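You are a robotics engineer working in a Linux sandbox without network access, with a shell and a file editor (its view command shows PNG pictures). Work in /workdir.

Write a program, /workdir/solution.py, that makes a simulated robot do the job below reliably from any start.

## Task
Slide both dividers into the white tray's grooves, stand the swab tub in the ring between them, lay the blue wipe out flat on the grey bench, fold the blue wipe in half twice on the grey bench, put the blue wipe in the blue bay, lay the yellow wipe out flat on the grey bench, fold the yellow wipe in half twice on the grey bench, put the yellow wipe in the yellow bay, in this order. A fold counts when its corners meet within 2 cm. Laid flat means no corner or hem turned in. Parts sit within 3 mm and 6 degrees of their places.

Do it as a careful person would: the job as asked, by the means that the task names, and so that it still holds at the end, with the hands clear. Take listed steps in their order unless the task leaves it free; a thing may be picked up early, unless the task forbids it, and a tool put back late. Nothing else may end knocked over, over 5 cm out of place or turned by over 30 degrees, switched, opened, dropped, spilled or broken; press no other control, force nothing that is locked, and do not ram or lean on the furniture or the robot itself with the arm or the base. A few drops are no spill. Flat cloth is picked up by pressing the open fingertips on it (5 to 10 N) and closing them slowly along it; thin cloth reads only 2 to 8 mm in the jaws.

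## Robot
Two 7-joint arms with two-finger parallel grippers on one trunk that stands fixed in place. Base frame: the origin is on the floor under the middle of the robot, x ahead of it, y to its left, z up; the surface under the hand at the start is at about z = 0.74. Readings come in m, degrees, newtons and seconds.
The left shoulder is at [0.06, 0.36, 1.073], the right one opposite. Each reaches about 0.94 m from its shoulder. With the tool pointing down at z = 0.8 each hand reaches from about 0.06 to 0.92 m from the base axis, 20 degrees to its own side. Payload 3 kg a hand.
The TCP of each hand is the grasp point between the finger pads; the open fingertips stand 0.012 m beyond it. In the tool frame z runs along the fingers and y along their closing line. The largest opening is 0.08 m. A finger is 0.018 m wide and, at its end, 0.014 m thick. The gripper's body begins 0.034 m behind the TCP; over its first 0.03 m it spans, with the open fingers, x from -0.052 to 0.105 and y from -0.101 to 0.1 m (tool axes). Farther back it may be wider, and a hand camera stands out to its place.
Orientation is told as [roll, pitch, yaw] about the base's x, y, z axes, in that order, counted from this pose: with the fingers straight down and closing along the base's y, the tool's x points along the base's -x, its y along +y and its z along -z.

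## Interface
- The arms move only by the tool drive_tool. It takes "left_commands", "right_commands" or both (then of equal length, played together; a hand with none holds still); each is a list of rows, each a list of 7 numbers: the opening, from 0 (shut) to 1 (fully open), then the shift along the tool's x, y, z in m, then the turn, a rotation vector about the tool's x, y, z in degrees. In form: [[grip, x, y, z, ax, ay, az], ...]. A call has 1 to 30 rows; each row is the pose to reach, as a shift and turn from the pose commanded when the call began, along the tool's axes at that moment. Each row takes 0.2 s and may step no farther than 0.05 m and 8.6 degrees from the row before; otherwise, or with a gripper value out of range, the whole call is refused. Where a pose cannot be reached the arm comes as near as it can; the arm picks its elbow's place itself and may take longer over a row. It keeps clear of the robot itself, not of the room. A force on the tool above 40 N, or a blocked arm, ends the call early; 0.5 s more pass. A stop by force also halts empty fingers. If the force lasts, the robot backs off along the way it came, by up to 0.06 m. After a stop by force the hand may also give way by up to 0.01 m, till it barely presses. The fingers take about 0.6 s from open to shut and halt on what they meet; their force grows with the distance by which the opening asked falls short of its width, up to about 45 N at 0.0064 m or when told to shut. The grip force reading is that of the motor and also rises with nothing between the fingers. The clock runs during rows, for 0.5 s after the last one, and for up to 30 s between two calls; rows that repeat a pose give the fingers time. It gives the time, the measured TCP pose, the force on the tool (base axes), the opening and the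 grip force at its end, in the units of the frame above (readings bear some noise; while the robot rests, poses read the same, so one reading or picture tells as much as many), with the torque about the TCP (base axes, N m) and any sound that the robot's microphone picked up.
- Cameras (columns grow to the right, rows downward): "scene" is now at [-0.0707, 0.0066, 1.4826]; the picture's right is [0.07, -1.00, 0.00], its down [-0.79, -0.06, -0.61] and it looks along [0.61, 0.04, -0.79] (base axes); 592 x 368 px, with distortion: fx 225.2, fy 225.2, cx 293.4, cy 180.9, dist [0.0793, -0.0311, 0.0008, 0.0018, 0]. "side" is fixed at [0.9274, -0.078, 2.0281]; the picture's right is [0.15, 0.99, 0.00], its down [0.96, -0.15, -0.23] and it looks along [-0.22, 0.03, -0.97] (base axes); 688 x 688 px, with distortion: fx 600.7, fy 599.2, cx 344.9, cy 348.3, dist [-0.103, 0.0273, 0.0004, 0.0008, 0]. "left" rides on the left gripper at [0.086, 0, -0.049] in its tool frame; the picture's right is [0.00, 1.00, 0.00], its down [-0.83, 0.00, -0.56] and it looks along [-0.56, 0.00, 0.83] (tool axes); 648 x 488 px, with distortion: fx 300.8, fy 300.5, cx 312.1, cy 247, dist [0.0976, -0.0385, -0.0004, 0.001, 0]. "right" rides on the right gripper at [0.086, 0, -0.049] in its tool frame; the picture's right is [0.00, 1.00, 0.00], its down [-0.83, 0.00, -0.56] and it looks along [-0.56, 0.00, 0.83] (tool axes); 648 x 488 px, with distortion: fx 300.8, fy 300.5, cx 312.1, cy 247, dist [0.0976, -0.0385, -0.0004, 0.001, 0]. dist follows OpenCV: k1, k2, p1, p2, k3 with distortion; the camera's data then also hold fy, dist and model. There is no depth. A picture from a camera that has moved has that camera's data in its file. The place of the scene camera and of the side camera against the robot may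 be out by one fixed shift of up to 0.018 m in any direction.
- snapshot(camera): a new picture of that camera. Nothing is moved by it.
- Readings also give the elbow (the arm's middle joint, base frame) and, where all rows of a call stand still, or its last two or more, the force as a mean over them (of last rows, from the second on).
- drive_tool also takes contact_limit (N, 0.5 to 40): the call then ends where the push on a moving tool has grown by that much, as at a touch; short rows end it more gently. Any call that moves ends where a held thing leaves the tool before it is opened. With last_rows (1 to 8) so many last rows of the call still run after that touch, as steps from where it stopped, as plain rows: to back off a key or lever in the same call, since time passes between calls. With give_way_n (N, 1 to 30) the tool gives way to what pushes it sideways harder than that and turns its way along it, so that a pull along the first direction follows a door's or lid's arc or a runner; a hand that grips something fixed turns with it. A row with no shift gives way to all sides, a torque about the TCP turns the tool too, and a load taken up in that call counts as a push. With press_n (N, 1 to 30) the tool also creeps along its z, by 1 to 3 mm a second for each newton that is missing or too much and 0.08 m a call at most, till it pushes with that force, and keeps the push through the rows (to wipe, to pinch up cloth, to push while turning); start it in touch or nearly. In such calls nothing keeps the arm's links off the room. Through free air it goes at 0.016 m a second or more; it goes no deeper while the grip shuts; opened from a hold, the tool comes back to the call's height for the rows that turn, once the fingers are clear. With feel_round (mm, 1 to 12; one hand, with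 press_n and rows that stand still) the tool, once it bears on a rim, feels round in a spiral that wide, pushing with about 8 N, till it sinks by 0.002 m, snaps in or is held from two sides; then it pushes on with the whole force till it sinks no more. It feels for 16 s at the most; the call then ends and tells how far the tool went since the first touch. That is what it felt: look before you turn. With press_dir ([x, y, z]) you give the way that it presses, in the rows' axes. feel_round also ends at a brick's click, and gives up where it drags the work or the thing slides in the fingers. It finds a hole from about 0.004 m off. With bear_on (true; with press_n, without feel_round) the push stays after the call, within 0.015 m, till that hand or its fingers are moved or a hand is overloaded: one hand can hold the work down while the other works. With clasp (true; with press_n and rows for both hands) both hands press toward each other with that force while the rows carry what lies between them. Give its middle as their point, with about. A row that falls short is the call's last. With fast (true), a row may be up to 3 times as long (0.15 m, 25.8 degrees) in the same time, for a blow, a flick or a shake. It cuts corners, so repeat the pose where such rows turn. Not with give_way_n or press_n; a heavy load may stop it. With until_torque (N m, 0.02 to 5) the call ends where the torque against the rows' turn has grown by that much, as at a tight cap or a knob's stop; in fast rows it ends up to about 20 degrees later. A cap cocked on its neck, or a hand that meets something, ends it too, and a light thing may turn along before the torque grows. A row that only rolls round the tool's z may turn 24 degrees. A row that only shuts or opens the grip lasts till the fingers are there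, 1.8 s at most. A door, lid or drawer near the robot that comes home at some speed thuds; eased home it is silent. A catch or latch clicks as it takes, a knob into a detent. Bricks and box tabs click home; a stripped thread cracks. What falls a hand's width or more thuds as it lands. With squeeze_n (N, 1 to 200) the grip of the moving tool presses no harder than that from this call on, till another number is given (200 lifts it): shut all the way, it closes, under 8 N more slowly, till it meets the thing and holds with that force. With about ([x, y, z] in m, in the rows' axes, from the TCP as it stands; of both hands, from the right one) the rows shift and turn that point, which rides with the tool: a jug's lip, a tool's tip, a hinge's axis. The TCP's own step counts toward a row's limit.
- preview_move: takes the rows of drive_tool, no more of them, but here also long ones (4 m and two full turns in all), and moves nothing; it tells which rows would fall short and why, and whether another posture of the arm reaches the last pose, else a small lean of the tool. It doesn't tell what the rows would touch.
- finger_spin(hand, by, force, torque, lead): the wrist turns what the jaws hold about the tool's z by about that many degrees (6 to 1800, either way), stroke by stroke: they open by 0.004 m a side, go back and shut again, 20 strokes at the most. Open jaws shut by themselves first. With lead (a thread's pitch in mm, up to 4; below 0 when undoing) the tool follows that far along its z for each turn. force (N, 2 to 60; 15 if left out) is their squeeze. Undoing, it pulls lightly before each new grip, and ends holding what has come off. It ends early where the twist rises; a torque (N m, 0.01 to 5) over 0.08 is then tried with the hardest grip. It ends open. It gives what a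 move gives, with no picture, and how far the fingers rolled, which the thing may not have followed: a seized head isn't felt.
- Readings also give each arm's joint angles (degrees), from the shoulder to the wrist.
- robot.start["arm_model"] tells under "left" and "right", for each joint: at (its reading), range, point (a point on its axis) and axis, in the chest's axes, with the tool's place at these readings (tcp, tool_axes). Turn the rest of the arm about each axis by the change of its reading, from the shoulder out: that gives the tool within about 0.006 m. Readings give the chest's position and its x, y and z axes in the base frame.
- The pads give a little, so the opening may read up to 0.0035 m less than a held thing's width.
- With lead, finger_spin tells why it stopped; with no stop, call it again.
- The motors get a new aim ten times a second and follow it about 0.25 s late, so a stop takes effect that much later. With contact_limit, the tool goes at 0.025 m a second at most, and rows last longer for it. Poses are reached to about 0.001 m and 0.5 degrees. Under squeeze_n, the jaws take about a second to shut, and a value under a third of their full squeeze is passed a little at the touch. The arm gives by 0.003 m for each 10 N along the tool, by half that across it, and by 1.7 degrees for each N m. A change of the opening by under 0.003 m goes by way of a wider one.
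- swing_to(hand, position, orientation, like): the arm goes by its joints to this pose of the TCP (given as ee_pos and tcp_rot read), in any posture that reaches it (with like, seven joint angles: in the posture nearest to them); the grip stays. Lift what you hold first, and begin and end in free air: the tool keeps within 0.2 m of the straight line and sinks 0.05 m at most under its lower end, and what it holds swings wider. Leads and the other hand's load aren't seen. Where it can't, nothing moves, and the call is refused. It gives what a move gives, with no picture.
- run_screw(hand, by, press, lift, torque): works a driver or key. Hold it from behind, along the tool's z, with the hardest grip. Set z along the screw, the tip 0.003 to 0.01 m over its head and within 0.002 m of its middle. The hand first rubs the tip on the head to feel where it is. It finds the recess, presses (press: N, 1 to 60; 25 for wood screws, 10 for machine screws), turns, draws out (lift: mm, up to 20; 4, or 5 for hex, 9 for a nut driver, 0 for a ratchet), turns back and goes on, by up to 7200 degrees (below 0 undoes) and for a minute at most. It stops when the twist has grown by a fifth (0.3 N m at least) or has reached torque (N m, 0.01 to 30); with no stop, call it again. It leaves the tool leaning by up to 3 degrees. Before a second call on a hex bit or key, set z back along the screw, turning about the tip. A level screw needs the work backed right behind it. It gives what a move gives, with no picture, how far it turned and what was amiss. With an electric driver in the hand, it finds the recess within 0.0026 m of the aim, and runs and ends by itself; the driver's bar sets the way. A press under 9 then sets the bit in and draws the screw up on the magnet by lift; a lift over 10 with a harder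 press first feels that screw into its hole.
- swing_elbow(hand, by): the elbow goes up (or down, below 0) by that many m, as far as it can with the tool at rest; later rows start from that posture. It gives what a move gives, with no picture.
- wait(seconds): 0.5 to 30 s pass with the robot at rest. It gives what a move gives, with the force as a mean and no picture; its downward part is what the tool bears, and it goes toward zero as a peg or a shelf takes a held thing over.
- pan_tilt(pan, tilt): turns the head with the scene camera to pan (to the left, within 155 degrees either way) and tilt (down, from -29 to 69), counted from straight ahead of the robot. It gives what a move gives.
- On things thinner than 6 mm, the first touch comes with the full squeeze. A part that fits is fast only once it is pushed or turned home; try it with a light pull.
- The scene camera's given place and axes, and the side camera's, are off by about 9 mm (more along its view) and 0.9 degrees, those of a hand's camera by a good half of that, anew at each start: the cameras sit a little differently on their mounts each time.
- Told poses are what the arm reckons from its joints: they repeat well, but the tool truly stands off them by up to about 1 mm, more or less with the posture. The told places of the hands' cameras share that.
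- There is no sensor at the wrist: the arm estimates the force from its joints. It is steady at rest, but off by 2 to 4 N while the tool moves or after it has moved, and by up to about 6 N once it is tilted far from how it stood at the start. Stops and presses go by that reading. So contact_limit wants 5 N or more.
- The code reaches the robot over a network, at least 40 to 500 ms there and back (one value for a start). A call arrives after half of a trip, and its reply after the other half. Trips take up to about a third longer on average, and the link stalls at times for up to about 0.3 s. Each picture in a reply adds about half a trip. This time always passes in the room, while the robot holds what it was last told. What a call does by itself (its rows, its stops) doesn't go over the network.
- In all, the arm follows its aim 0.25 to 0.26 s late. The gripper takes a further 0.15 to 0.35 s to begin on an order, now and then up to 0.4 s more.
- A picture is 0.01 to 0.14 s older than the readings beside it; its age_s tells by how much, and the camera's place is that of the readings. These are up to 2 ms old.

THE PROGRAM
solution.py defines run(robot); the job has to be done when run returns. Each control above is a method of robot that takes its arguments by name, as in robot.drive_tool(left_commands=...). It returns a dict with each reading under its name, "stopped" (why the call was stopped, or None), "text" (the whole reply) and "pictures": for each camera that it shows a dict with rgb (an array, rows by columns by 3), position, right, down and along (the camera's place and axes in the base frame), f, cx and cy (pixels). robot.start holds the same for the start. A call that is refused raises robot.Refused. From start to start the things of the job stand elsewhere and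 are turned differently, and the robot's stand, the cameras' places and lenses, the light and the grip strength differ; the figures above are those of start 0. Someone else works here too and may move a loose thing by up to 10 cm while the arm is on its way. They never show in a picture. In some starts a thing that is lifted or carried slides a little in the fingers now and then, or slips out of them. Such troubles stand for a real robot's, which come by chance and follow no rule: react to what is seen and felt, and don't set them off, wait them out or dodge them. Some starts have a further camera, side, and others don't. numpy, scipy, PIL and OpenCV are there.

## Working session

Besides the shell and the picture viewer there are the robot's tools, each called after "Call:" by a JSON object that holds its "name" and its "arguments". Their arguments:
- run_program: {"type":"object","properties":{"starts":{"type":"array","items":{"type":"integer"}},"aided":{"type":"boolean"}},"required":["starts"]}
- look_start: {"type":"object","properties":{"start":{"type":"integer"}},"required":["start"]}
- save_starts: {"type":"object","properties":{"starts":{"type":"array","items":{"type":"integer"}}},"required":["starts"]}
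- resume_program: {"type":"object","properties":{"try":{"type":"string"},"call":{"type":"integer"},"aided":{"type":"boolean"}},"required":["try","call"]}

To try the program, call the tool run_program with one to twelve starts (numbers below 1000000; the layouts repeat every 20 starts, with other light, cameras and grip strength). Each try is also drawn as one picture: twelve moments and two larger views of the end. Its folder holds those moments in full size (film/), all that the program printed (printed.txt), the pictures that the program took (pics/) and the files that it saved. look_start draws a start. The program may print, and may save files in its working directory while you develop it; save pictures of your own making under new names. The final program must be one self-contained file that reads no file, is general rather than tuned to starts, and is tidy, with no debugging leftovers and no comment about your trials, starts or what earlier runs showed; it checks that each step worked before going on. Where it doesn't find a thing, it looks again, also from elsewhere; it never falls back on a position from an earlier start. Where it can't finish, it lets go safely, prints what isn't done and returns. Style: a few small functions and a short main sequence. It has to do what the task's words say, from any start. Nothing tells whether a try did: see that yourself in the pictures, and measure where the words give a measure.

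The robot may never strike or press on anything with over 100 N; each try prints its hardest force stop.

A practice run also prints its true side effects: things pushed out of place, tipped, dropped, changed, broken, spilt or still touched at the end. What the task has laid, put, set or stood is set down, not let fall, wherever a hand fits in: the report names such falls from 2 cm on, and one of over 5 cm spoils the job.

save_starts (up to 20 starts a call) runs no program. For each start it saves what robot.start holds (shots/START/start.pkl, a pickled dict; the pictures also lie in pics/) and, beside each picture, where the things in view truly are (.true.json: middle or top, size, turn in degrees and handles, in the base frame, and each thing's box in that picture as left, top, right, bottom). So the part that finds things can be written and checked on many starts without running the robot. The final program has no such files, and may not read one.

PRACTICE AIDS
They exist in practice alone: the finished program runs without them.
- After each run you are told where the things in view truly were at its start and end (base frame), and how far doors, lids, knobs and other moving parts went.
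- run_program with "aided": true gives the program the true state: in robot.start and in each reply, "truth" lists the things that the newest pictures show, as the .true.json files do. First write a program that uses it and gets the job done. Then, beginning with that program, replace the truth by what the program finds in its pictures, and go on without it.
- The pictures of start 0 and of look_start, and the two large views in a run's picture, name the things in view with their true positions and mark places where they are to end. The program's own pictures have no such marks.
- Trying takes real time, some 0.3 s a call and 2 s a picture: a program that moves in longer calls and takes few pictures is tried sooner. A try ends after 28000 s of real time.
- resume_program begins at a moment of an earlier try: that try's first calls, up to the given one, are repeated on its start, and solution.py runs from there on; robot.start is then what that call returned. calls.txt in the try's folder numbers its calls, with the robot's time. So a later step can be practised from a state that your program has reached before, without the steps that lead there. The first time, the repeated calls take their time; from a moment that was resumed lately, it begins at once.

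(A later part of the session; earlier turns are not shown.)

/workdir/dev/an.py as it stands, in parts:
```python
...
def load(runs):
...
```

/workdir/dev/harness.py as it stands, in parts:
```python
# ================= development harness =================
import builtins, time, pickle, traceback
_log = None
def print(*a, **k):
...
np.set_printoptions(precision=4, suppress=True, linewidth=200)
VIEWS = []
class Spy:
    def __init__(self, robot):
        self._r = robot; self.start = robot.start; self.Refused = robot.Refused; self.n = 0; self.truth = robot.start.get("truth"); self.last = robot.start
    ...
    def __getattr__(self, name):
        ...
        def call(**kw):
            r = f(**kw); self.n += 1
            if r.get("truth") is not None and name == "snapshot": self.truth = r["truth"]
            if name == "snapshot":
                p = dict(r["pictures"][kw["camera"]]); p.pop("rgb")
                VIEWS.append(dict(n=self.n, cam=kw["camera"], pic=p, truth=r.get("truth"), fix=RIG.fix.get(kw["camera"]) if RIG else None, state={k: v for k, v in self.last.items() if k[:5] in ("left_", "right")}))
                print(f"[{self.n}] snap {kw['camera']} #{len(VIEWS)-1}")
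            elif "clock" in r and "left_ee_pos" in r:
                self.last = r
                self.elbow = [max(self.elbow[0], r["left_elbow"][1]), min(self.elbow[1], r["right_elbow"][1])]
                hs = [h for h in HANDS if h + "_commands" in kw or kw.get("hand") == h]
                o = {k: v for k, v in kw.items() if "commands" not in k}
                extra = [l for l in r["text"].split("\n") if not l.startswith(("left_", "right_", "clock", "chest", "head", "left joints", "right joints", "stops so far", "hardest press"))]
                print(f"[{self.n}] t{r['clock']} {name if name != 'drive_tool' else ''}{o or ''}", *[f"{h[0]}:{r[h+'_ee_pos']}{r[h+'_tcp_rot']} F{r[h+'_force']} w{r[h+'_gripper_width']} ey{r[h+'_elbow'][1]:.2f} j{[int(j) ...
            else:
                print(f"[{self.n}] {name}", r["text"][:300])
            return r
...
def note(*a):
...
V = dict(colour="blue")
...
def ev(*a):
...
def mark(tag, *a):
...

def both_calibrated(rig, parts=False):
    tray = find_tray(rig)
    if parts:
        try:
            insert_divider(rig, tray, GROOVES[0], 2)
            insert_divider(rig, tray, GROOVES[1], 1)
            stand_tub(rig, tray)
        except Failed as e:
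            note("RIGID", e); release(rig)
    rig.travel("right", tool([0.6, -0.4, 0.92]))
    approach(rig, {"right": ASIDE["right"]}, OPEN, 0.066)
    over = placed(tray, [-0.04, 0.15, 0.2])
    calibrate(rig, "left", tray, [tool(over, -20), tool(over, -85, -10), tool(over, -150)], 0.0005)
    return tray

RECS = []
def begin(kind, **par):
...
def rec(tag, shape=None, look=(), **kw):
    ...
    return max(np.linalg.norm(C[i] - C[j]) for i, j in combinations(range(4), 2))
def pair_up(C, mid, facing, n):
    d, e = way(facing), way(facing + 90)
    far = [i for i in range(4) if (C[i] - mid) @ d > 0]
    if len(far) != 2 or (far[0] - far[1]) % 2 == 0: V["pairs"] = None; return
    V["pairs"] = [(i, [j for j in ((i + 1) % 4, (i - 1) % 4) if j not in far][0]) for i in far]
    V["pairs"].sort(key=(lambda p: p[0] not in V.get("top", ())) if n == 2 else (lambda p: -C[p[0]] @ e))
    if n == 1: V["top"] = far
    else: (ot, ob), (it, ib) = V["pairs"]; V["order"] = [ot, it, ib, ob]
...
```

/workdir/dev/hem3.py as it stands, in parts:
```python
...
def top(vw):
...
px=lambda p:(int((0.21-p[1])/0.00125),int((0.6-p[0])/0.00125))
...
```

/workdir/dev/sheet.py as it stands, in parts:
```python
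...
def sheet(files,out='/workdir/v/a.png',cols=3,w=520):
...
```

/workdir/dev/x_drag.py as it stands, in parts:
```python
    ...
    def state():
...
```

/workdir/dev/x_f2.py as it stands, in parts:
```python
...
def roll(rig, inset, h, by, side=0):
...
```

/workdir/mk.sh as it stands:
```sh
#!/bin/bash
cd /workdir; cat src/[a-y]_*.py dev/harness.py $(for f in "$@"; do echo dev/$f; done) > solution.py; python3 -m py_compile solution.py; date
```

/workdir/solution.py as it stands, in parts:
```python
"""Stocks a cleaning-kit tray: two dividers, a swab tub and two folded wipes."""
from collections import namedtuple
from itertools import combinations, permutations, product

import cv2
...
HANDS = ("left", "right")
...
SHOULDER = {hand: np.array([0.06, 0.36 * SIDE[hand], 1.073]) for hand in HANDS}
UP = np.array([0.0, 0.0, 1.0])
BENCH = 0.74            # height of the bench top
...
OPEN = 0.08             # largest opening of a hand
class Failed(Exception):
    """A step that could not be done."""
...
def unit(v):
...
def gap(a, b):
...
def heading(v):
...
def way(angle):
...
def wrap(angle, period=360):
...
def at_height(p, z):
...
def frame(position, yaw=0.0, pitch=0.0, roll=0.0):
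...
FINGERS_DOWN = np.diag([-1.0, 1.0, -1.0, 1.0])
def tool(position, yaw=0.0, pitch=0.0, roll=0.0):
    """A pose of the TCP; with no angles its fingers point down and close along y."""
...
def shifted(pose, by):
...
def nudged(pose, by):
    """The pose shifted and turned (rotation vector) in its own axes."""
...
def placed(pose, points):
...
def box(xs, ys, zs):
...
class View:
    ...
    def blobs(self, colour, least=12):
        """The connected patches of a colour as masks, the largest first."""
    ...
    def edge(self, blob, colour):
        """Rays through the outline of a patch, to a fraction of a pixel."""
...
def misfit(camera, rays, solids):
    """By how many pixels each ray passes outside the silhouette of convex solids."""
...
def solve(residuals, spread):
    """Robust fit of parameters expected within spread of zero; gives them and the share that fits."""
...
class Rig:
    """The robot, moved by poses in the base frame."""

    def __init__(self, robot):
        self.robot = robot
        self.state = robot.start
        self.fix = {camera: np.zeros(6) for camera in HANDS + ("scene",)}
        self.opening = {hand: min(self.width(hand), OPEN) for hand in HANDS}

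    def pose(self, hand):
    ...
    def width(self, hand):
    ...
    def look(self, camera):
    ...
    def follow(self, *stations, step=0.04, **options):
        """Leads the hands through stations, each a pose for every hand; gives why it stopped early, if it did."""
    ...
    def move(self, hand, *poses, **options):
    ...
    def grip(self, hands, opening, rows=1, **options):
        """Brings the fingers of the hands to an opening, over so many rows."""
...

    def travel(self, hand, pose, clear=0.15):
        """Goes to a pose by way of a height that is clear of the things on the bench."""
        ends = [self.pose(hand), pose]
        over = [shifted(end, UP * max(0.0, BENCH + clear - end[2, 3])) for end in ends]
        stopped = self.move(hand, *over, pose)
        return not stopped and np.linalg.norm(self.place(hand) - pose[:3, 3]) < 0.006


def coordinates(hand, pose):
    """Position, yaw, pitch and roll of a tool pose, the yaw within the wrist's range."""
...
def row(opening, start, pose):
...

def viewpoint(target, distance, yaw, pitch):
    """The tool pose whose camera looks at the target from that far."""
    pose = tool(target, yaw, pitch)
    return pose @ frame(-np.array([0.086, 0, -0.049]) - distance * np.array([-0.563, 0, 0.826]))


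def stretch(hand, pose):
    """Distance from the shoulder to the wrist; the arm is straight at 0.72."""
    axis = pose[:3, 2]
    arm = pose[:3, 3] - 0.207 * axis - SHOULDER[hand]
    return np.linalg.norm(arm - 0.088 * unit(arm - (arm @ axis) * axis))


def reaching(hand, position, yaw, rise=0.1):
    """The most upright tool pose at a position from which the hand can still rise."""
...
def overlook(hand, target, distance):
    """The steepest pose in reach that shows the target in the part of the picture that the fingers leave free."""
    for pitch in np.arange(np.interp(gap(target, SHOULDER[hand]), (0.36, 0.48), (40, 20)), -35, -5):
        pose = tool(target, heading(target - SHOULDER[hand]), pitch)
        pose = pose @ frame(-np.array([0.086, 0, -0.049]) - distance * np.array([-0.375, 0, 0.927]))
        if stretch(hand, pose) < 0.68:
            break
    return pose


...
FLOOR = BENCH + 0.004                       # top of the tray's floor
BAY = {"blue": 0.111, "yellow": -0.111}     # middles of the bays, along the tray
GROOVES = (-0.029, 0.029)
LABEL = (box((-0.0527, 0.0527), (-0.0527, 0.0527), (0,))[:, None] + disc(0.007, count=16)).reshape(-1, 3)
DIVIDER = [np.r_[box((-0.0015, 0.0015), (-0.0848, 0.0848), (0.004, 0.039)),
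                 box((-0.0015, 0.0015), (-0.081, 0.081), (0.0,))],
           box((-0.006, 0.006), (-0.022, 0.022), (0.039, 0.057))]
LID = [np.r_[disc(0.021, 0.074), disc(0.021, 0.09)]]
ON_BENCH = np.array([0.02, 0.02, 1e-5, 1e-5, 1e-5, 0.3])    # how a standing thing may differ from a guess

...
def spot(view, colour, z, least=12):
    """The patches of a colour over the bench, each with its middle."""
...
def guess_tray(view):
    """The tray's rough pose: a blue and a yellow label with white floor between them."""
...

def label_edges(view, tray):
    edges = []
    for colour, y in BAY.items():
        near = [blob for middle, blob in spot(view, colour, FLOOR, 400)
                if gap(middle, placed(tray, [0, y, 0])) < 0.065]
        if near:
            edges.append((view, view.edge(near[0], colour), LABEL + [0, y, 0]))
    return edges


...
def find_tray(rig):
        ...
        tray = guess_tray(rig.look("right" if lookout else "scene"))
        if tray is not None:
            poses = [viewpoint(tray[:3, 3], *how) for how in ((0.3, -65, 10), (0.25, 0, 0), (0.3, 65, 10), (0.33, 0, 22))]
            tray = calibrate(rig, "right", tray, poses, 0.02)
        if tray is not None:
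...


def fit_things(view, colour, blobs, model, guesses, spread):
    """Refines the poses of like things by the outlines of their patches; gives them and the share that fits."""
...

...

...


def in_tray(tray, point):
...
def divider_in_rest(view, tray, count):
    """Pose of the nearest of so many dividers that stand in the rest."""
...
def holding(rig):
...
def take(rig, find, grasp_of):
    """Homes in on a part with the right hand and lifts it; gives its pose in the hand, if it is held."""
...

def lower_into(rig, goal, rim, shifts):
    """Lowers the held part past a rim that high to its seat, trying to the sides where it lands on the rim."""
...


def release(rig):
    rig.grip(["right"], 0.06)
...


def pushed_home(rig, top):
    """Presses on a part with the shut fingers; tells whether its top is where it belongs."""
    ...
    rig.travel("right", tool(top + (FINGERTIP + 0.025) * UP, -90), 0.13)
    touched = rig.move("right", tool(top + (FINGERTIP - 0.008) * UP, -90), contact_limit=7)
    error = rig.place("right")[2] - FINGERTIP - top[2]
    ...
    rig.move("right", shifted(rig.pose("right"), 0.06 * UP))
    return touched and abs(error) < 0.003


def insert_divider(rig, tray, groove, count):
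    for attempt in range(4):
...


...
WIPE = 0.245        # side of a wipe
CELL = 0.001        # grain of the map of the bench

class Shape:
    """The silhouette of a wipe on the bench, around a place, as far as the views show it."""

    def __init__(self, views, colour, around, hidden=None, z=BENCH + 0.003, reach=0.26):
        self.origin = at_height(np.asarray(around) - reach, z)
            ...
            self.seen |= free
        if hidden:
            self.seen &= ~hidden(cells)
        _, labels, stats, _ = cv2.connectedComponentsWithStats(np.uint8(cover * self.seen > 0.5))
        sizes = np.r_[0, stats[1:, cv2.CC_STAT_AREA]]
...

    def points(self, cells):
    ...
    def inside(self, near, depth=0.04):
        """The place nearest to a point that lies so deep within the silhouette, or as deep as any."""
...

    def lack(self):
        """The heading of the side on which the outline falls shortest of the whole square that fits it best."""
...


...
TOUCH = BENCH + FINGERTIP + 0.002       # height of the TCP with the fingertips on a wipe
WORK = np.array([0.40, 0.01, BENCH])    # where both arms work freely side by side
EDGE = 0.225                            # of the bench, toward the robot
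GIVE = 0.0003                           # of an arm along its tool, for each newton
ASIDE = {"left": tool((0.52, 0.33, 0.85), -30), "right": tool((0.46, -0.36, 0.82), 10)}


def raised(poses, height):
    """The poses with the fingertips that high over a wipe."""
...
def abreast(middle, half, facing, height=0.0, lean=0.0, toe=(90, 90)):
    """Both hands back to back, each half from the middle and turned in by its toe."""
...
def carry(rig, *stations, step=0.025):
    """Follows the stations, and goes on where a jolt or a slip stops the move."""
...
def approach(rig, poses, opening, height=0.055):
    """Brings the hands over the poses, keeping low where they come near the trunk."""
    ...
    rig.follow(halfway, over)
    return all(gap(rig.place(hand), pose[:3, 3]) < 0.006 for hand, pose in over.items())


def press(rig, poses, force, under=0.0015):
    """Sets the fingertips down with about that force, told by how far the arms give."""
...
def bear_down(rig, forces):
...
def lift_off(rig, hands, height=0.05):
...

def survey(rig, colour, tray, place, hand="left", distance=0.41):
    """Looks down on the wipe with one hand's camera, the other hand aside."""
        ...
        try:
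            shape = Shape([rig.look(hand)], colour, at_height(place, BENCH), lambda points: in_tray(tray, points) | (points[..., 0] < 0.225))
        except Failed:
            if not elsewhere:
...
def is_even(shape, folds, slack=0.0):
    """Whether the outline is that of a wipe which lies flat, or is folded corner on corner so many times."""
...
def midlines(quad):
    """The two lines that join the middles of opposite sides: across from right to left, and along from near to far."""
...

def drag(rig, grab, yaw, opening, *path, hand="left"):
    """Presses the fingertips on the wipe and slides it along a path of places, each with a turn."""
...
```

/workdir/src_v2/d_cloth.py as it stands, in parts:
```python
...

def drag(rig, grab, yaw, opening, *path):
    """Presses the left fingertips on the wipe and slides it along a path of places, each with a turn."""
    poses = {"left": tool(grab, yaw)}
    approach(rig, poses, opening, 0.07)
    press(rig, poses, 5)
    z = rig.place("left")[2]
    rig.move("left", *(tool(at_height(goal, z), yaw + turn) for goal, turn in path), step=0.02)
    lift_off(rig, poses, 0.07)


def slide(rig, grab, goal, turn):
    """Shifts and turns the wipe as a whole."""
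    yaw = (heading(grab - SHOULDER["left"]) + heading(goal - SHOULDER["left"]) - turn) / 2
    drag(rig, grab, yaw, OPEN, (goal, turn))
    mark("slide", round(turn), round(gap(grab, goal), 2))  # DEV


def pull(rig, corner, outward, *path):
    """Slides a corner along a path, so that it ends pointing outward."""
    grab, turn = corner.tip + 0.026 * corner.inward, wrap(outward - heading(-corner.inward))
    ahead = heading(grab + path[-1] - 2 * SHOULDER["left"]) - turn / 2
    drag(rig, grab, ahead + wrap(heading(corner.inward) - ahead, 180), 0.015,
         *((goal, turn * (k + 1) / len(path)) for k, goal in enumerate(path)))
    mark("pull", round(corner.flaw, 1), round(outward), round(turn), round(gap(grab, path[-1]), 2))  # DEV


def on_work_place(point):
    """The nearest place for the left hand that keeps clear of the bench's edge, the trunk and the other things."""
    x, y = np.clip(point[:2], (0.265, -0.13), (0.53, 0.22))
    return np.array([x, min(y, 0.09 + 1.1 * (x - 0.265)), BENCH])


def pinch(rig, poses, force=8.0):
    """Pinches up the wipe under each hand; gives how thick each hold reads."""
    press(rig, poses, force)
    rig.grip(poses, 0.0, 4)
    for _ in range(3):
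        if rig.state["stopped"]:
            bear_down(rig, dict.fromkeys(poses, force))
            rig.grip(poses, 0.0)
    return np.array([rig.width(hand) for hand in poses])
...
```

View /workdir/v/a.png

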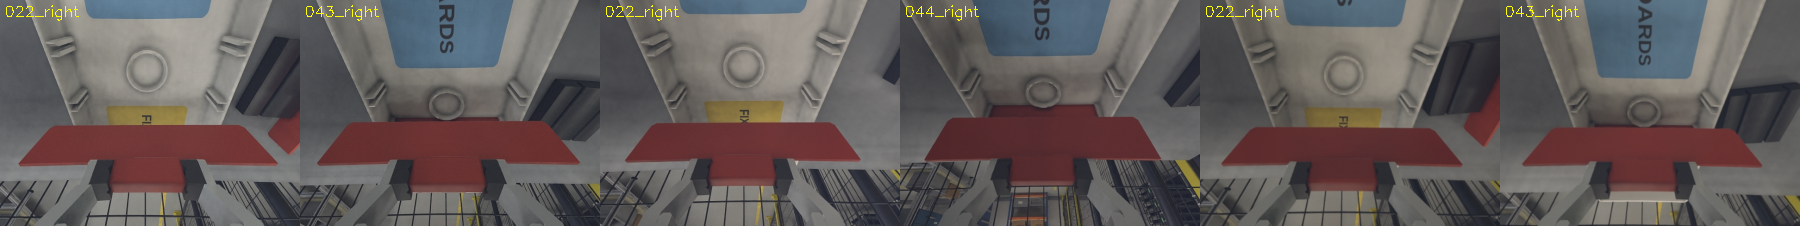

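```bash
cd /workdir && python3 - <<'EOF'
import re
def sub(path, old, new, count=1):
    s = open(path).read(); assert old in s, (path, old); open(path, 'w').write(s.replace(old, new) if count == 0 else s.replace(old, new, count))
def between(path, a, b, new):
    s = open(path).read(); i = s.index(a); j = s.index(b, i) if b else len(s); open(path, 'w').write(s[:i] + new + s[j:])
A, B, C, D, E = [f'src/{n}.py' for n in 'a_core b_parts c_see d_cloth e_fold'.split()]
sub(A, '"""The robot, moved by poses in the base frame."""', '"""The robot, moved by poses in the base frame, with what it has learnt of its cameras and of the tray."""')
sub(A, '''        self.opening = {hand''', '''        self.tray = None
        self.opening = {hand''')
sub(A, 'from collections import namedtuple\nfrom itertools import combinations, permutations, product', 'from itertools import product')
sub('dev/harness.py', 'import builtins, time', 'from itertools import combinations\nimport builtins, time')
between(A, 'def viewpoint', 'def stretch', '''def viewpoint(target, distance, yaw, pitch, slant=34):
    """The tool pose whose camera sees the target from that far, at a slant to the fingers."""
    return tool(target, yaw, pitch) @ frame([-0.086, 0, 0.049], 0, -slant) @ frame([0, 0, -distance], 0, slant)


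''')
sub(A, '''        pose = tool(target, heading(target - SHOULDER[hand]), pitch)
        pose = pose @ frame(-np.array([0.086, 0, -0.049]) - distance * np.array([-0.375, 0, 0.927]))
''', '''        pose = viewpoint(target, distance, heading(target - SHOULDER[hand]), pitch, 22)
''')
sub(A, '''    def travel(self''', '''    def gather(self, hands, step):
        """Shuts the fingers slowly and without pauses; gives why it stopped early, if it did."""
        rows = max(2, int(max(map(self.width, hands)) / step))
        self.state = self.robot.drive_tool(**{
            hand + "_commands": [row(self.width(hand) * (1 - k / rows), np.eye(4), frame([0.0002 * (k % 2), 0, 0]))
                                 for k in range(1, rows + 1)] for hand in hands})
        self.opening.update(dict.fromkeys(hands, 0.0))
        return self.state["stopped"]

    def travel(self''')

between(B, 'def label_edges', 'def fit_things', '''def label_edges(view, tray, colours=tuple(BAY)):
    edges = []
    for colour in colours:
        near = [blob for middle, blob in spot(view, colour, FLOOR, 400)
                if gap(middle, placed(tray, [0, BAY[colour], 0])) < 0.065]
        if near:
            edges.append((view, view.edge(near[0], colour), LABEL + [0, BAY[colour], 0]))
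    return edges


def calibrate(rig, hand, tray, poses, doubt):
    """Fits the hand camera's mounting error and the tray's pose to the labels seen from the poses."""
    edges = []
    for pose in poses:
        rig.travel(hand, pose)
        edges += label_edges(rig.look(hand), tray)
    if len(edges) <= len(poses):
        return False

    def residuals(x):
        return np.concatenate([misfit(nudged(view.told, x[:6]), rays, [placed(nudged(tray, x[6:]), label)])
                               for view, rays, label in edges])

    x, share = solve(residuals, [0.003] * 3 + [0.004] * 3 + [doubt, doubt, 1e-4, 1e-6, 1e-6, 5 * doubt])
    print("calib", hand, np.round(x, 4), share)  # DEV
    if share > 0.7:
        rig.fix[hand], rig.tray = x[:6], nudged(tray, x[6:])
    return share > 0.7


def find_tray(rig):
    """Finds the tray and calibrates the right hand's camera on it."""
    for lookout in (None, (0.6, -0.3, BENCH), (0.6, -0.1, BENCH)):
        if lookout:
            rig.travel("right", viewpoint(lookout, 0.45, 0, 15))
        tray = guess_tray(rig.look("right" if lookout else "scene"))
        round_it = ((0.3, -65, 10), (0.25, 0, 0), (0.3, 65, 10), (0.33, 0, 22))
        if tray is not None and calibrate(rig, "right", tray, [viewpoint(tray[:3, 3], *how) for how in round_it], 0.02):
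            return
    raise Failed("the tray was not found")


def follow_tray(rig, bare=tuple(BAY)):
    """Finds the tray anew by its bare labels, in case it has been moved."""
    for distance in (0.3, 0.42):
        rig.travel("right", viewpoint(rig.tray[:3, 3], distance, 0, 0, 12), 0.2)
        view = rig.look("right")
        for guess in (rig.tray, guess_tray(view)):
            edges = [] if guess is None else label_edges(view, guess, bare)
            if len(edges) < len(bare):
                continue
            x, share = solve(lambda x: np.concatenate([misfit(view.pose, rays, [placed(nudged(guess, x), label)])
                                                       for _, rays, label in edges]), ON_BENCH)
            print("tray", np.round(x[[0, 1, 5]], 4), round(share, 2))  # DEV
            if share > 0.6:
                if gap(placed(nudged(guess, x), LABEL), placed(rig.tray, LABEL)).max() > 0.002:
                    rig.tray = nudged(guess, x)
                return
    raise Failed("the tray is no longer to be found")


def ready_left(rig):
    """Calibrates the left hand's camera on the tray, with the right hand out of its way."""
    for _ in range(3):
        follow_tray(rig)
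        rig.move("right", tool([0.56, -0.38, 0.92]), ASIDE["right"])
        over = placed(rig.tray, [-0.04, 0.15, 0.2])
        if calibrate(rig, "left", rig.tray, [tool(over, -20), tool(over, -85, -10), tool(over, -150)], 0.0005):
            return
        rig.travel("left", ASIDE["left"])
    raise Failed("the left hand's camera does not show the tray")


''')
sub(B, 'ON_BENCH = ', 'ASIDE = {"left": tool((0.52, 0.33, 0.85), -30), "right": tool((0.46, -0.36, 0.82), 10)}\nON_BENCH = ')
sub(D, 'ASIDE = {"left": tool((0.52, 0.33, 0.85), -30), "right": tool((0.46, -0.36, 0.82), 10)}\n', '')
between(B, 'def lower_into', 'def release', '''def lower_into(rig, goal, shifts, near):
    """Lowers the held part till it is that near its seat, trying to the sides where it lands on a rim."""
    for shift in shifts:
        height = min(rig.place("right")[2] - goal[2, 3] + 0.005, 0.065)
        rig.move("right", shifted(rig.pose("right"), 0.003 * UP), shifted(goal, shift + height * UP), step=0.012)
        if not holding(rig):
            return False
        rig.move("right", shifted(goal, shift - 0.003 * UP), contact_limit=8)
        print("depth short", rig.place("right") - goal[:3, 3])  # DEV
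        if rig.place("right")[2] - goal[2, 3] < near:
            return True
    return False


''')
between(B, 'def insert_divider', None, '''def put_back(rig, grasp):
    """Returns the held part to where it was taken."""
    if holding(rig):
        rig.travel("right", shifted(grasp, 0.04 * UP))
        lower_into(rig, grasp, np.outer([0, 1, -1], 0.003 * at_height(grasp[:3, 0], 0)), 0.01)
        release(rig)


def seat_divider(rig, seat, held):
    """Slides the held divider down its grooves, allowing for how it has shifted in the fingers."""
    for least_tilt in (0.07, 0.0):
        rig.travel("right", shifted(seat, 0.075 * UP) @ np.linalg.inv(held), 0.14)
        view, expected = rig.look("right"), rig.pose("right") @ held
        (seen,), _ = fit_things(view, "red", view.blobs("red", 1000)[:1], DIVIDER, [expected],
                                [0.008, 0.001, 0.008, 0.01, 0.15, 0.02])
        print("in hand change", np.round(coordinates("right", np.linalg.inv(expected) @ seen @ FINGERS_DOWN), 4))  # DEV
        if gap(seen[:3, 2], expected[:3, 2]) < least_tilt and abs(seat[:, 0] @ (seen - expected)[:, 3]) < 0.003:
            seen = shifted(expected, (seen - expected)[2, 3] * UP)
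        held = np.linalg.inv(rig.pose("right")) @ seen
        if lower_into(rig, seat @ np.linalg.inv(held), np.outer([0, 1, -1, 2, -2], 0.0016 * seat[:3, 0]), 0.02):
            return True
    return False


def insert_divider(rig, groove, count):
    for attempt in range(4):
        rig.opening["right"] = OPEN
        rig.travel("right", viewpoint(placed(rig.tray, [0.17, 0, 0]), 0.36, 25 * (attempt % 2), 0))
        held = take(rig, lambda view: divider_in_rest(view, rig.tray, count),
                    lambda divider: reaching("right", placed(divider, [0, 0, 0.054]), heading(divider[:3, 0])))
        if held is None:
            continue
        grasp = shifted(rig.pose("right"), -0.03 * UP)
        follow_tray(rig)
        seat = rig.tray @ frame([0, groove, 0], -90)
        if not seat_divider(rig, seat, held):
            put_back(rig, grasp)
            continue
        release(rig)
        if any(pushed_home(rig, placed(seat, [0, 0, 0.057]), force) for force in (7, 15)):
            return
        break
    raise Failed("a divider would not go into its grooves")


def insert_dividers(rig):
    for done, groove in enumerate(GROOVES):
        insert_divider(rig, groove, len(GROOVES) - done)


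def stand_tub(rig):
    for attempt in range(5):
        rig.opening["right"] = OPEN
        lids = spot(rig.look("scene"), "green", BENCH + 0.08, 4)
        place = lids[0][0] if lids else placed(rig.tray, [0.15 * (attempt != 1), (0.25, 0, 0.1, 0.4, 0.25)[attempt], 0])
        rig.travel("right", viewpoint(place, 0.3, 20, -10), 0.18)
        held = take(rig, standing_tub,
                    lambda tub: reaching("right", placed(tub, [0, 0, 0.068]), heading(tub[:3, 3] - SHOULDER["right"])))
        if held is None:
            continue
        grasp, yaw = shifted(rig.pose("right"), -0.03 * UP), rig.state["right_tcp_rot"][2]
        follow_tray(rig)
        goal = rig.tray @ frame(np.zeros(3), -90 - yaw) @ np.linalg.inv(held)
        rig.travel("right", shifted(goal, 0.075 * UP))
        if not lower_into(rig, goal, [np.zeros(3), *(0.002 * way(side) for side in (-90, 90, 0, 180))], 0.005):
            put_back(rig, grasp)
            continue
        release(rig)
        if any(pushed_home(rig, placed(rig.tray, [0, 0, 0.09]), force) for force in (7, 15)):
            return
        break
    raise Failed("the swab tub would not go into its ring")
''')
sub(B, 'def pushed_home(rig, top):', 'def pushed_home(rig, top, force):')
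sub(B, '-90), contact_limit=7)', '-90), contact_limit=force)')
sub(B, 'abs(error) < 0.003', 'abs(error) < 0.004')

sub(C, '''    def lack(self):''', '''    def hems(self):
        """Pairs of holds, two hands apart, inside the straight stretches of the outline; the likeliest hem first."""
        corners = np.insert(cv2.approxPolyDP(np.float32(self.rim[:, :2]), 0.005, True)[:, 0], 2, BENCH, axis=1)
        sides = np.roll(corners, -1, 0) - corners
        lengths, headings = np.linalg.norm(sides, axis=1), heading(sides.T)
        square = np.exp(-(wrap(headings - np.roll(headings, 1) - 92) / 15) ** 2)
        square *= np.minimum(np.minimum(lengths, np.roll(lengths, 1)) / 0.05, 1)
        scores = np.where(lengths < 1.06 * WIPE, lengths, 0.08) ** 2 * (0.15 + np.maximum(square, np.roll(square, -1)))
        pairs = []
        for k in np.argsort(-scores):
            span = max(lengths[k] - 0.036, 0.1)
            first = 0.018 if square[k] > np.roll(square, -1)[k] else lengths[k] - 0.018 - span
            holds = placed(frame(corners[k], headings[k]), box((first, first + span), (0.026,), (0,)))
            pairs.append(np.array([self.inside(hold, 0.015) for hold in holds]))
        return [pair for pair in pairs if gap(*pair) > 0.084]

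    def lack(self):''')

sub(D, '''    return all(gap(rig.place(hand), pose[:3, 3]) < 0.006 for hand, pose in over.items())
''', '''    return all(gap(rig.place(hand), pose[:3, 3]) < 0.008 for hand, pose in over.items())
''')
sub(D, 'def survey(rig, colour, tray, place,', 'def survey(rig, colour, place=WORK,')
sub(D, '''            shape = Shape([rig.look(hand)], colour, at_height(place, BENCH), lambda points: in_tray(tray, points) | (points[..., 0] < 0.225))
''', '''            shape = Shape([rig.look(hand)], colour, at_height(place, BENCH), rig.tray)
''')
sub(C, 'around, hidden=None, z', 'around, tray=None, z')
sub(C, '''        if hidden:
            self.seen &= ~hidden(cells)
''', '''        if tray is not None:
            self.seen &= ~in_tray(tray, cells) & (cells[..., 0] > EDGE)
''')
sub(C, 'as far as the views show it.', 'as far as the views show it outside the tray.')
sub(C, 'CELL = 0.001 ', 'EDGE = 0.225        # of the bench, toward the robot\nCELL = 0.001 ')
sub(D, 'EDGE = 0.225                            # of the bench, toward the robot\n', '')
between(D, 'def drag(', None, '''def drag(rig, grab, yaw, opening, *path):
    """Presses the left fingertips on the wipe and slides it along a path of places, each with a turn."""
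    poses = {"left": tool(grab, yaw)}
    approach(rig, poses, opening, 0.07)
    press(rig, poses, 5)
    z = rig.place("left")[2]
    carry(rig, *({"left": tool(at_height(goal, z), yaw + turn)} for goal, turn in path), step=0.02)
    lift_off(rig, poses, 0.07)


def slide(rig, grab, turn):
    """Turns the wipe as a whole and brings it to the work place."""
    yaw = (heading(grab - SHOULDER["left"]) + heading(WORK - SHOULDER["left"]) - turn) / 2
    drag(rig, grab, yaw, OPEN, (WORK, turn))
    mark("slide", round(turn), round(gap(grab, WORK), 2))  # DEV


def fetch(rig, shape):
    """Slides the wipe to the work place, first toward the robot and so clear of the other wipe."""
    grab = shape.inside(shape.middle + 0.3 * way(-120), 0.018)
    yaw = heading(grab + WORK - 2 * SHOULDER["left"])
    drag(rig, grab, yaw, 0.015, ((0.46, max(grab[1], 0.03)), 0), (WORK - [0.06, 0.08, 0], 0))
    mark("fetch")  # DEV


def swing(shape, grab, turn):
    """The path on which a drag turns the wipe about its middle at the work place."""
    return [(placed(frame(WORK, part), grab - shape.middle), part) for part in np.linspace(0, turn, 4)[1:]]


def scrape(rig, shape, outward):
    """Slides one side of the wipe over the bench's edge and back, which hangs and scrapes its folds out."""
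    depth, opening = (0.04, 0.05) if shape.share > 0.6 else (0.025, 0.02)
    grab, turn = shape.inside(shape.middle - 0.06 * way(outward), depth), wrap(180 - outward)
    path = swing(shape, grab, turn)
    y = path[-1][0][1]
    drag(rig, grab, -55 - turn / 2, opening, *path, ((EDGE + 0.04, y), turn), ((WORK[0] + 0.06, y), turn))
    mark("scrape", round(outward))  # DEV


def pinch(rig, poses, force, under=0.0015, step=0.0032):
    """Presses the open fingertips on the wipe and shuts them along it."""
    press(rig, poses, force, under)
    for _ in range(4):
        if not rig.gather(poses, step):
            break
        bear_down(rig, dict.fromkeys(poses, force))
    rig.grip(poses, 0.0)


def let_go(rig, hands, opening):
    """Opens the fingers along the wipe, which smooths out the pinch."""
    rig.grip(hands, opening, 2)
    if rig.state["stopped"]:
        rig.grip(hands, opening)


def take_up(rig, poses, opening, least):
    """Pinches the wipe and lifts it a little; lets go again unless each hold reads at least so thick."""
    if not approach(rig, poses, opening):
        mark("unreached")  # DEV
        return False
    pinch(rig, poses, 8)
    rec("shut", widths=np.array(list(map(rig.width, poses))))  # DEV
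    if min(map(rig.width, poses)) > least:
        carry(rig, raised(poses, 0.04), step=0.012)
        if min(map(rig.width, poses)) > least:
            return True
        carry(rig, raised(poses, 0), step=0.012)
    mark("missed", np.array(list(map(rig.width, poses))))  # DEV
    let_go(rig, poses, opening)
    lift_off(rig, poses)
    return False


def tilted(pose, toward, angle):
    """The pose with the fingers swung by an angle toward a level direction."""
    return nudged(pose, np.r_[0, 0, 0, np.radians(angle) * np.cross(toward, UP) @ pose[:3, :3]])


def trail(rig, poses, back, *path, step=0.018):
    """Leads the hands along a path: how far back from the poses, how high, and how far the fingers swing back."""
    carry(rig, *(raised({hand: shifted(tilted(pose, back, tilt), behind * back) for hand, pose in poses.items()}, height)
                 for behind, height, tilt in path), step=step)


def spread(rig, shape, holds):
    """Lifts the wipe by two holds, so that its folds fall open, and trails it down again."""
    middle, half, facing = holds.mean(0), max(gap(*holds) / 2, NEAREST), heading(holds[1] - holds[0]) + 90
    turn = wrap(4 - facing, 180)
    if abs(turn) > 11 or gap(middle, WORK) > 0.06:
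        goal = WORK - 0.04 * way(facing + turn)
        drag(rig, middle, wrap(facing + 55 + turn / 2, 180) - 55 - turn / 2, 0.07, *swing(shape, middle, turn)[:2], (goal, turn))
        middle, facing = goal, facing + turn
    lean = 9 * (half < 0.08)
    if take_up(rig, abreast(middle, half, wrap(facing, 180), lean=lean), 0.032, 0.001):
        poses = abreast(WORK - [0.08, 0, 0], half, 0, lean=lean)
        trail(rig, poses, way(0), (0.11, 0.12, 0), (0.21, 0.25, 0), step=0.025)
        trail(rig, poses, way(0), (0.21, 0.21, 0), (0.135, 0.13, 0), (0.06, 0.055, 0), (0, 0.006, 0), step=0.022)
        let_go(rig, poses, 0.04)
        lift_off(rig, poses, 0.06)
    carry(rig, abreast(WORK, half + 0.05, 0, 0.07, lean))
    mark("two")  # DEV


def lay_flat(rig, colour, shape):
    """Brings the wipe to the work place and opens it there, square to the robot; gives its shape."""
    before, stalls, skew = shape.share, 0, -0.002
    for attempt in range(45):
        if gap(shape.middle, WORK) > 0.15:
            fetch(rig, shape)
            before = 0
        elif is_even(shape, 0, 0.004 * min(stalls, 5)):
            (right, left), (near, far) = midlines(shape.quad())
            turn, before = 94 - heading(left - right), 0
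            if (far - near) @ unit(left - right) < skew:
                skew, turn = (far - near) @ unit(left - right) - 0.002, turn - 90 * np.sign(turn)
            elif abs(turn) < 11 and gap(shape.middle, WORK) < 0.035:
                return shape
            slide(rig, shape.middle, turn)
        elif 1 - shape.share < 0.9 * (1 - before):
            scrape(rig, shape, shape.lack())
            before = shape.share
        elif shape.share > 0.8 and stalls % 5 < 4 or not shape.hems():
            scrape(rig, shape, 90 + wrap(shape.lack(), 90))
            before, stalls = shape.share, stalls + 1
        else:
            hems = shape.hems()
            spread(rig, shape, hems[(0, 0, 1, 0, 2)[stalls % 5] % len(hems)])
            before, stalls = min(shape.share, 0.55), stalls + 1
        shape = survey(rig, colour)
    raise Failed(f"the {colour} wipe would not lie flat")
''')
sub(D, 'GIVE = ', 'NEAREST = 0.046                         # half the least gap between the two TCPs\nGIVE = ')
EOF
cat > src/e_fold.py <<'EOF'


# ---------------------------------------------------------------- folding and stowing a wipe

CORNER = 135        # heading of the loose corners of a wipe that has been folded twice
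DEPTH = 0.026       # how far behind those corners the hand holds it


def crease(shape, inset):
    """Middle, half length and facing of the line across the wipe on which the hands take it."""
    (right, left), _ = midlines(shape.quad())
    return (left + right) / 2, max(gap(left, right) / 2 - inset, NEAREST), heading(left - right) - 90


def sight(rig, colour, shape, opening, lean):
    """Brings both hands over the wipe and sees it anew from both sides; gives nothing if it has been moved."""
    middle, _, facing = crease(shape, 0)
    approach(rig, abreast(middle, 0.083, facing, lean=lean), opening, 0.125)
    seen = Shape([rig.look(hand) for hand in HANDS], colour, middle, rig.tray, reach=0.17)
    return seen if gap(seen.quad()[:, None], shape.quad()).min(1).max() < 0.015 else None


def fold_once(rig, colour, shape):
    """Lifts the flat wipe by its middle line, so that it hangs in half, and trails it down again."""
    begin("F1"); rec("far", shape)  # DEV
    shape = sight(rig, colour, shape, 0.03, 0)
    if shape is None:
        return
    middle, half, facing = crease(shape, 0.022)
    pair_up(rec("pre", shape, mid=middle, facing=facing), middle, facing, 1)  # DEV
    if take_up(rig, abreast(middle, half, facing), 0.03, 0.00175):
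        poses = abreast(WORK - [0.04, 0, 0], half, 0)
        trail(rig, poses, way(0), (0.04, 0.1, 0), (0.17, 0.15, 0), step=0.025)
        trail(rig, poses, way(0), (0.17, 0.12, 0), (0.11, 0.088, 0), (0.06, 0.05, 0), (0, 0.006, 0))
        let_go(rig, poses, 0.035)
        trail(rig, poses, way(0), (0, 0.003, 0), (-0.04, 0.003, 0), (-0.04, 0.023, 0), (-0.02, 0.06, 0), step=0.01)


def turn_lengthwise(rig, colour, shape):
    """Turns the halved wipe till its loose edges are to the left; gives its shape, if it is still even."""
    for _ in range(4):
        if not is_even(shape, 1, 0.01):
            break
        across, _ = sorted(midlines(shape.quad()), key=lambda line: gap(*line))
        facing = wrap(heading(across[1] - across[0]) - 60, 180) - 30
        if -8 < facing < 15 and gap(shape.middle, WORK) < 0.04:
            return shape
        slide(rig, across.mean(0), 4 - facing)
        shape = survey(rig, colour)
    return None


def fold_again(rig, colour, shape):
    """Halves the lengthwise wipe as before, but trails it away from the robot; tells whether it was lifted."""
    begin("F2")  # DEV
    shape = sight(rig, colour, shape, 0.066, 9)
    if shape is None:
        return False
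    middle, half, facing = crease(shape, 0.017)
    pair_up(rec("pre", shape, mid=middle, facing=facing + 180), middle, facing + 180, 2)  # DEV
    lifted = take_up(rig, abreast(middle, half, facing, lean=9), 0.066, 0.0027)
    if lifted:
        poses, back = abreast(WORK + [0.05, 0, 0], half, 0, lean=9), way(180)
        trail(rig, poses, back, (0.05, 0.12, 0))
        rec("hang")  # DEV
        trail(rig, poses, back, (0.07, 0.135, 25), (0.13, 0.135, 50), (0.245, 0.13, 50), (0.245, 0.083, 50), step=0.025)
        trail(rig, poses, back, (0.19, 0.07, 50), (0.14, 0.052, 48), (0.06, 0.045, 44), (0.04, 0.034, 37), (0.02, 0.018, 25))
        let_go(rig, poses, 0.035)
        trail(rig, poses, back, (-0.015, 0.018, 25), (-0.02, 0.04, 0), (0, 0.06, 0), step=0.01)
    carry(rig, abreast(WORK, half + 0.05, 0, 0.06, 9))
    return lifted


def fold_twice(rig, colour, shape):
    """Folds the flat wipe, and stops at a fold that has gone wrong; gives its shape."""
    fold_once(rig, colour, shape)
    shape = survey(rig, colour)
    rec("post", shape)  # DEV
    for _ in range(3):
        shape = turn_lengthwise(rig, colour, shape)
        if shape is None:
            break
        if fold_again(rig, colour, shape):
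            shape = survey(rig, colour, WORK, "right", 0.28); rec("post", shape, back=way(180)); return shape  # DEV
            return survey(rig, colour, WORK, "right", 0.28)
        shape = survey(rig, colour)
    return survey(rig, colour)


def take_corner(rig, shape):
    """Shuts the right hand round the four loose corners, which gathers them, and lifts the wipe if it has them all."""
    quad = shape.quad()
    quad = np.roll(quad, -(quad @ way(CORNER)).argmax(), 0)
    out = unit(unit(quad[0] - quad[1]) + unit(quad[0] - quad[3]))
    rec("pre", shape, back=out)  # DEV
    for depth in (DEPTH, DEPTH + 0.012):
        poses = {"right": tool(quad[0] - depth * out, heading(out))}
        approach(rig, poses, OPEN)
        pinch(rig, poses, 0.5, 0.003, 0.0039)
        rec("shut", widths=np.array([rig.width("right")]), look=["right"], back=out); RECS[-1]["par"]["depth"] = depth  # DEV
        if rig.width("right") > 0.0025:
            trail(rig, poses, -out, (0.012, 0.04, 0), (0.06, 0.16, 0))
            rec("held", widths=np.array([rig.width("right")]), back=out)  # DEV
            return rig.width("right") > 0.001
        let_go(rig, poses, OPEN)
        lift_off(rig, poses)
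    return False


def set_down(rig, corner):
    """Lays the folded wipe down with its loose corners at a frame whose x points out over them, and pats them flat."""
    poses, back, floor = {"right": corner @ tool([-DEPTH, 0, 0])}, -corner[:3, 0], corner[2, 3] - BENCH
    trail(rig, poses, back, (0.045, 0.15, 0), (0.04, 0.085, 0), (0.02, 0.045, 0), (0, floor + 0.028, 0), (0, floor + 0.02, 0))
    rec("down", back=-back)  # DEV
    let_go(rig, poses, 0.035)
    rec("open", back=-back)  # DEV
    rig.opening["right"] = 0.052
    trail(rig, poses, back, (0, floor + 0.025, 0), *[(0, 0.045, 0)] * 3, (0, 0.08, 0), (0.055, 0.08, 0))
    rec("off", back=-back)  # DEV
    rig.grip(poses, 0.0)
    trail(rig, poses, back, *((behind, floor + height, 0) for behind in (0.055, 0.04, 0.026, 0.013, 0, -0.012)
                              for height in (0.034, 0.012, 0.002, 0.002, 0.034)), (-0.012, 0.06, 0), step=0.022)


def neaten(rig, colour, shape):
    """Gathers the corners of the folded wipe and lays it down again till it is even; gives its shape."""
    for _ in range(3):
        begin("hop")  # DEV
        if is_even(shape, 2, 0.35) and take_corner(rig, shape):
            set_down(rig, frame(WORK + [0, 0.035, 0], CORNER))
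        shape = survey(rig, colour, WORK + [0.05, -0.02, 0], "right", 0.28)
        rec("post", shape, back=way(CORNER))  # DEV
        if is_even(shape, 2) or not is_even(shape, 2, 0.35):
            break
    return shape


def put_in_bay(rig, colour):
    """Takes the held wipe high over the tray's parts and lays it in its bay; tells whether it lies well there."""
    side, middle = np.sign(BAY[colour]), placed(rig.tray, [0, BAY[colour], 0])
    corner = rig.tray @ frame([0.06, side * 0.169, 0], side * 45)
    carry(rig, raised({"right": rig.pose("right")}, 0.2), raised({"right": rig.tray @ tool([0, 0.15, 0])}, 0.25),
          raised({"right": corner @ tool([-0.07, 0, 0])}, 0.25))
    set_down(rig, corner)
    rig.travel("right", viewpoint(middle, 0.28, 0, 18, 20))
    shape = Shape([rig.look("right")], colour, middle, z=FLOOR + 0.003, reach=0.13)
    rec("post", shape, back=corner[:3, 0])  # DEV
    return is_even(shape, 2, 0.15)


def take_back(rig, colour):
    """Brings a wipe that lies badly in its bay back to the work place."""
    for yaw in (0, 90, 45):
        poses = {"right": rig.tray @ tool([0, BAY[colour], 0], yaw)}
        rig.opening["right"] = 0.06
        rig.travel("right", raised(poses, 0.06)["right"])
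        pinch(rig, poses, 8, -0.005)
        if rig.width("right") > 0.001:
            lift_off(rig, poses, 0.33)
            trail(rig, {"right": tool(WORK, 90)}, way(0), (0.1, 0.3, 0), (0.04, 0.1, 0), (-0.04, 0.006, 0), step=0.025)
            let_go(rig, poses, 0.05)
            lift_off(rig, poses, 0.06)
            mark("back")  # DEV
            return
        lift_off(rig, poses, 0.14)


def stow_wipe(rig, colour):
    """Lays a wipe out, folds it and puts it in its bay; begins anew where a step has gone wrong."""
    found = [middle for middle, _ in spot(rig.look("scene"), colour, BENCH + 0.015, 20) if not in_tray(rig.tray, middle)]
    V["colour"] = colour; V["cycle"] = V.get("cycle", -1) + 1; ev("CYCLE")  # DEV
    shape = survey(rig, colour, found[0] if found else WORK)
    for _ in range(8):
        shape = fold_twice(rig, colour, lay_flat(rig, colour, shape))
        if not is_even(shape, 2, 0.35):
            ev("BAD1")  # DEV
            continue
        shape = neaten(rig, colour, shape)
        if not is_even(shape, 2):
            ev("BAD3")  # DEV
            continue
        follow_tray(rig, list(BAY)[list(BAY).index(colour):])
        begin("bay")  # DEV
        if take_corner(rig, survey(rig, colour, shape.middle, "right", 0.28)):
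            if put_in_bay(rig, colour):
                rig.move("right", tool([0.56, -0.36, 0.93]))
                return
            take_back(rig, colour)
        shape = survey(rig, colour)
    raise Failed(f"the {colour} wipe would not stay folded corner on corner")
EOF
cat > src/f_main.py <<'EOF'


# ---------------------------------------------------------------- the job

def stand_clear(rig):
    """Sets down whatever the hands still hold, opens them and lifts them clear."""
    laden = [hand for hand in HANDS if rig.opening[hand] == 0 and rig.width(hand) > 0.001]
    if laden:
        rig.follow(raised({hand: rig.pose(hand) for hand in laden}, 0.006), contact_limit=7)
        rig.grip(laden, 0.055)
    for hand in HANDS:
        if rig.place(hand)[2] < TOUCH + 0.14:
            rig.follow(raised({hand: rig.pose(hand)}, 0.14))


def run(robot):
    rig = Rig(robot)
    steps = [("find the tray", find_tray),
             ("slide both dividers into their grooves", insert_dividers),
             ("stand the swab tub in its ring", stand_tub),
             ("calibrate the left hand's camera", ready_left),
             ("lay out, fold and stow the blue wipe", lambda rig: stow_wipe(rig, "blue")),
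             ("lay out, fold and stow the yellow wipe", lambda rig: stow_wipe(rig, "yellow"))]
    try:
        while steps:
            steps[0][1](rig)
            steps.pop(0)
    except (Failed, robot.Refused) as problem:
        print(f"Stopped: {problem}. Not done: {'; '.join(name for name, _ in steps)}.")
    stand_clear(rig)
EOF
python3 - <<'EOF'
s=open('/workdir/dev/harness.py').read()
i=s.index('def both_calibrated'); j=s.index('RECS = []')
s=s[:i]+'''def both_calibrated(rig, parts=False):
    find_tray(rig)
    if parts:
        insert_dividers(rig); stand_tub(rig)
    ready_left(rig)

'''+s[j:]
s=s.replace("def pair_up(C, mid, facing, n):\n","def pair_up(C, mid, facing, n):\n    if C is None: return\n")
s=s.replace('''            r = f(**kw); self.n += 1
''','''            if time.time() - T0 > V.get("limit", 1800) and name == "snapshot" and kw["camera"] == "left": raise Failed("out of time")
            r = f(**kw); self.n += 1
''').replace("VIEWS = []\n","VIEWS = []\nT0 = time.time()\n",1)
open('/workdir/dev/harness.py','w').write(s)
EOF
cat > dev/x_all.py <<'EOF'

def experiment(rig):
    V["limit"] = 2000
    both_calibrated(rig, True)
    stow_wipe(rig, "blue")
    stow_wipe(rig, "yellow")
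    note("done at", rig.state["clock"])
    while time.time() - T0 < 1700:
        take_back(rig, "yellow")
        stow_wipe(rig, "yellow")
EOF
cat > mkfinal.sh <<'EOF'
#!/bin/bash
cd /workdir; cat src/[a-y]_*.py | grep -v "# DEV" > solution.py; python3 -m py_compile solution.py; python3 -m pyflakes solution.py 2>/dev/null; wc -l solution.py; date
EOF
chmod +x mkfinal.sh; ./mk.sh x_all.py; cd dev; python3 - <<'EOF'
from t6 import *
from solution import *
import builtins
p=tool([.5,0,.74],20,10); builtins.print(viewpoint([.5,0,.74],.3,20,10)-p@frame(-np.array([0.086, 0, -0.049]) - .3 * np.array([-0.563, 0, 0.826])))
from hem3 import top,px
ims=[]; n=[]
for r in [r for r in load('048') if r['kind']=='hang'][::6]+[r for r in load('047') if r['kind'] in('F1',) and r['colour']=='blue'][:2]:
    tag='pre' if r['kind']=='hang' else 'post'
    vw=view(r,tag,'left'); sh=Shape([vw],'blue',WORK,frame([.64,-.298,.744])); im=top(vw); h=sh.hems(); n.append(len(h))
    for pr,c in zip(h,[(0,0,255),(0,255,0),(255,255,0)]): cv2.line(im,px(pr[0]),px(pr[1]),c,2)
    for c in r[tag]['C']: cv2.circle(im,px(c),3,(255,255,255),-1)
    ims.append(im)
builtins.print(n); sheet(ims[:18]+ims[-2:],cols=10,w=190)
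EOF
```

```text
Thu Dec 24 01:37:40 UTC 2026
[[0.     0.     0.     0.0012]
 [0.     0.     0.     0.0004]
 [0.     0.     0.     0.0007]
 [0.     0.     0.     0.    ]]
[14, 6, 6, 5, 6, 12, 8, 9, 8, 5, 7, 6, 5, 10, 9, 5, 8, 11, 7, 6, 5, 5, 3, 6, 6, 8, 13, 7, 6, 9, 9, 10, 6, 8, 10, 5, 6]
```

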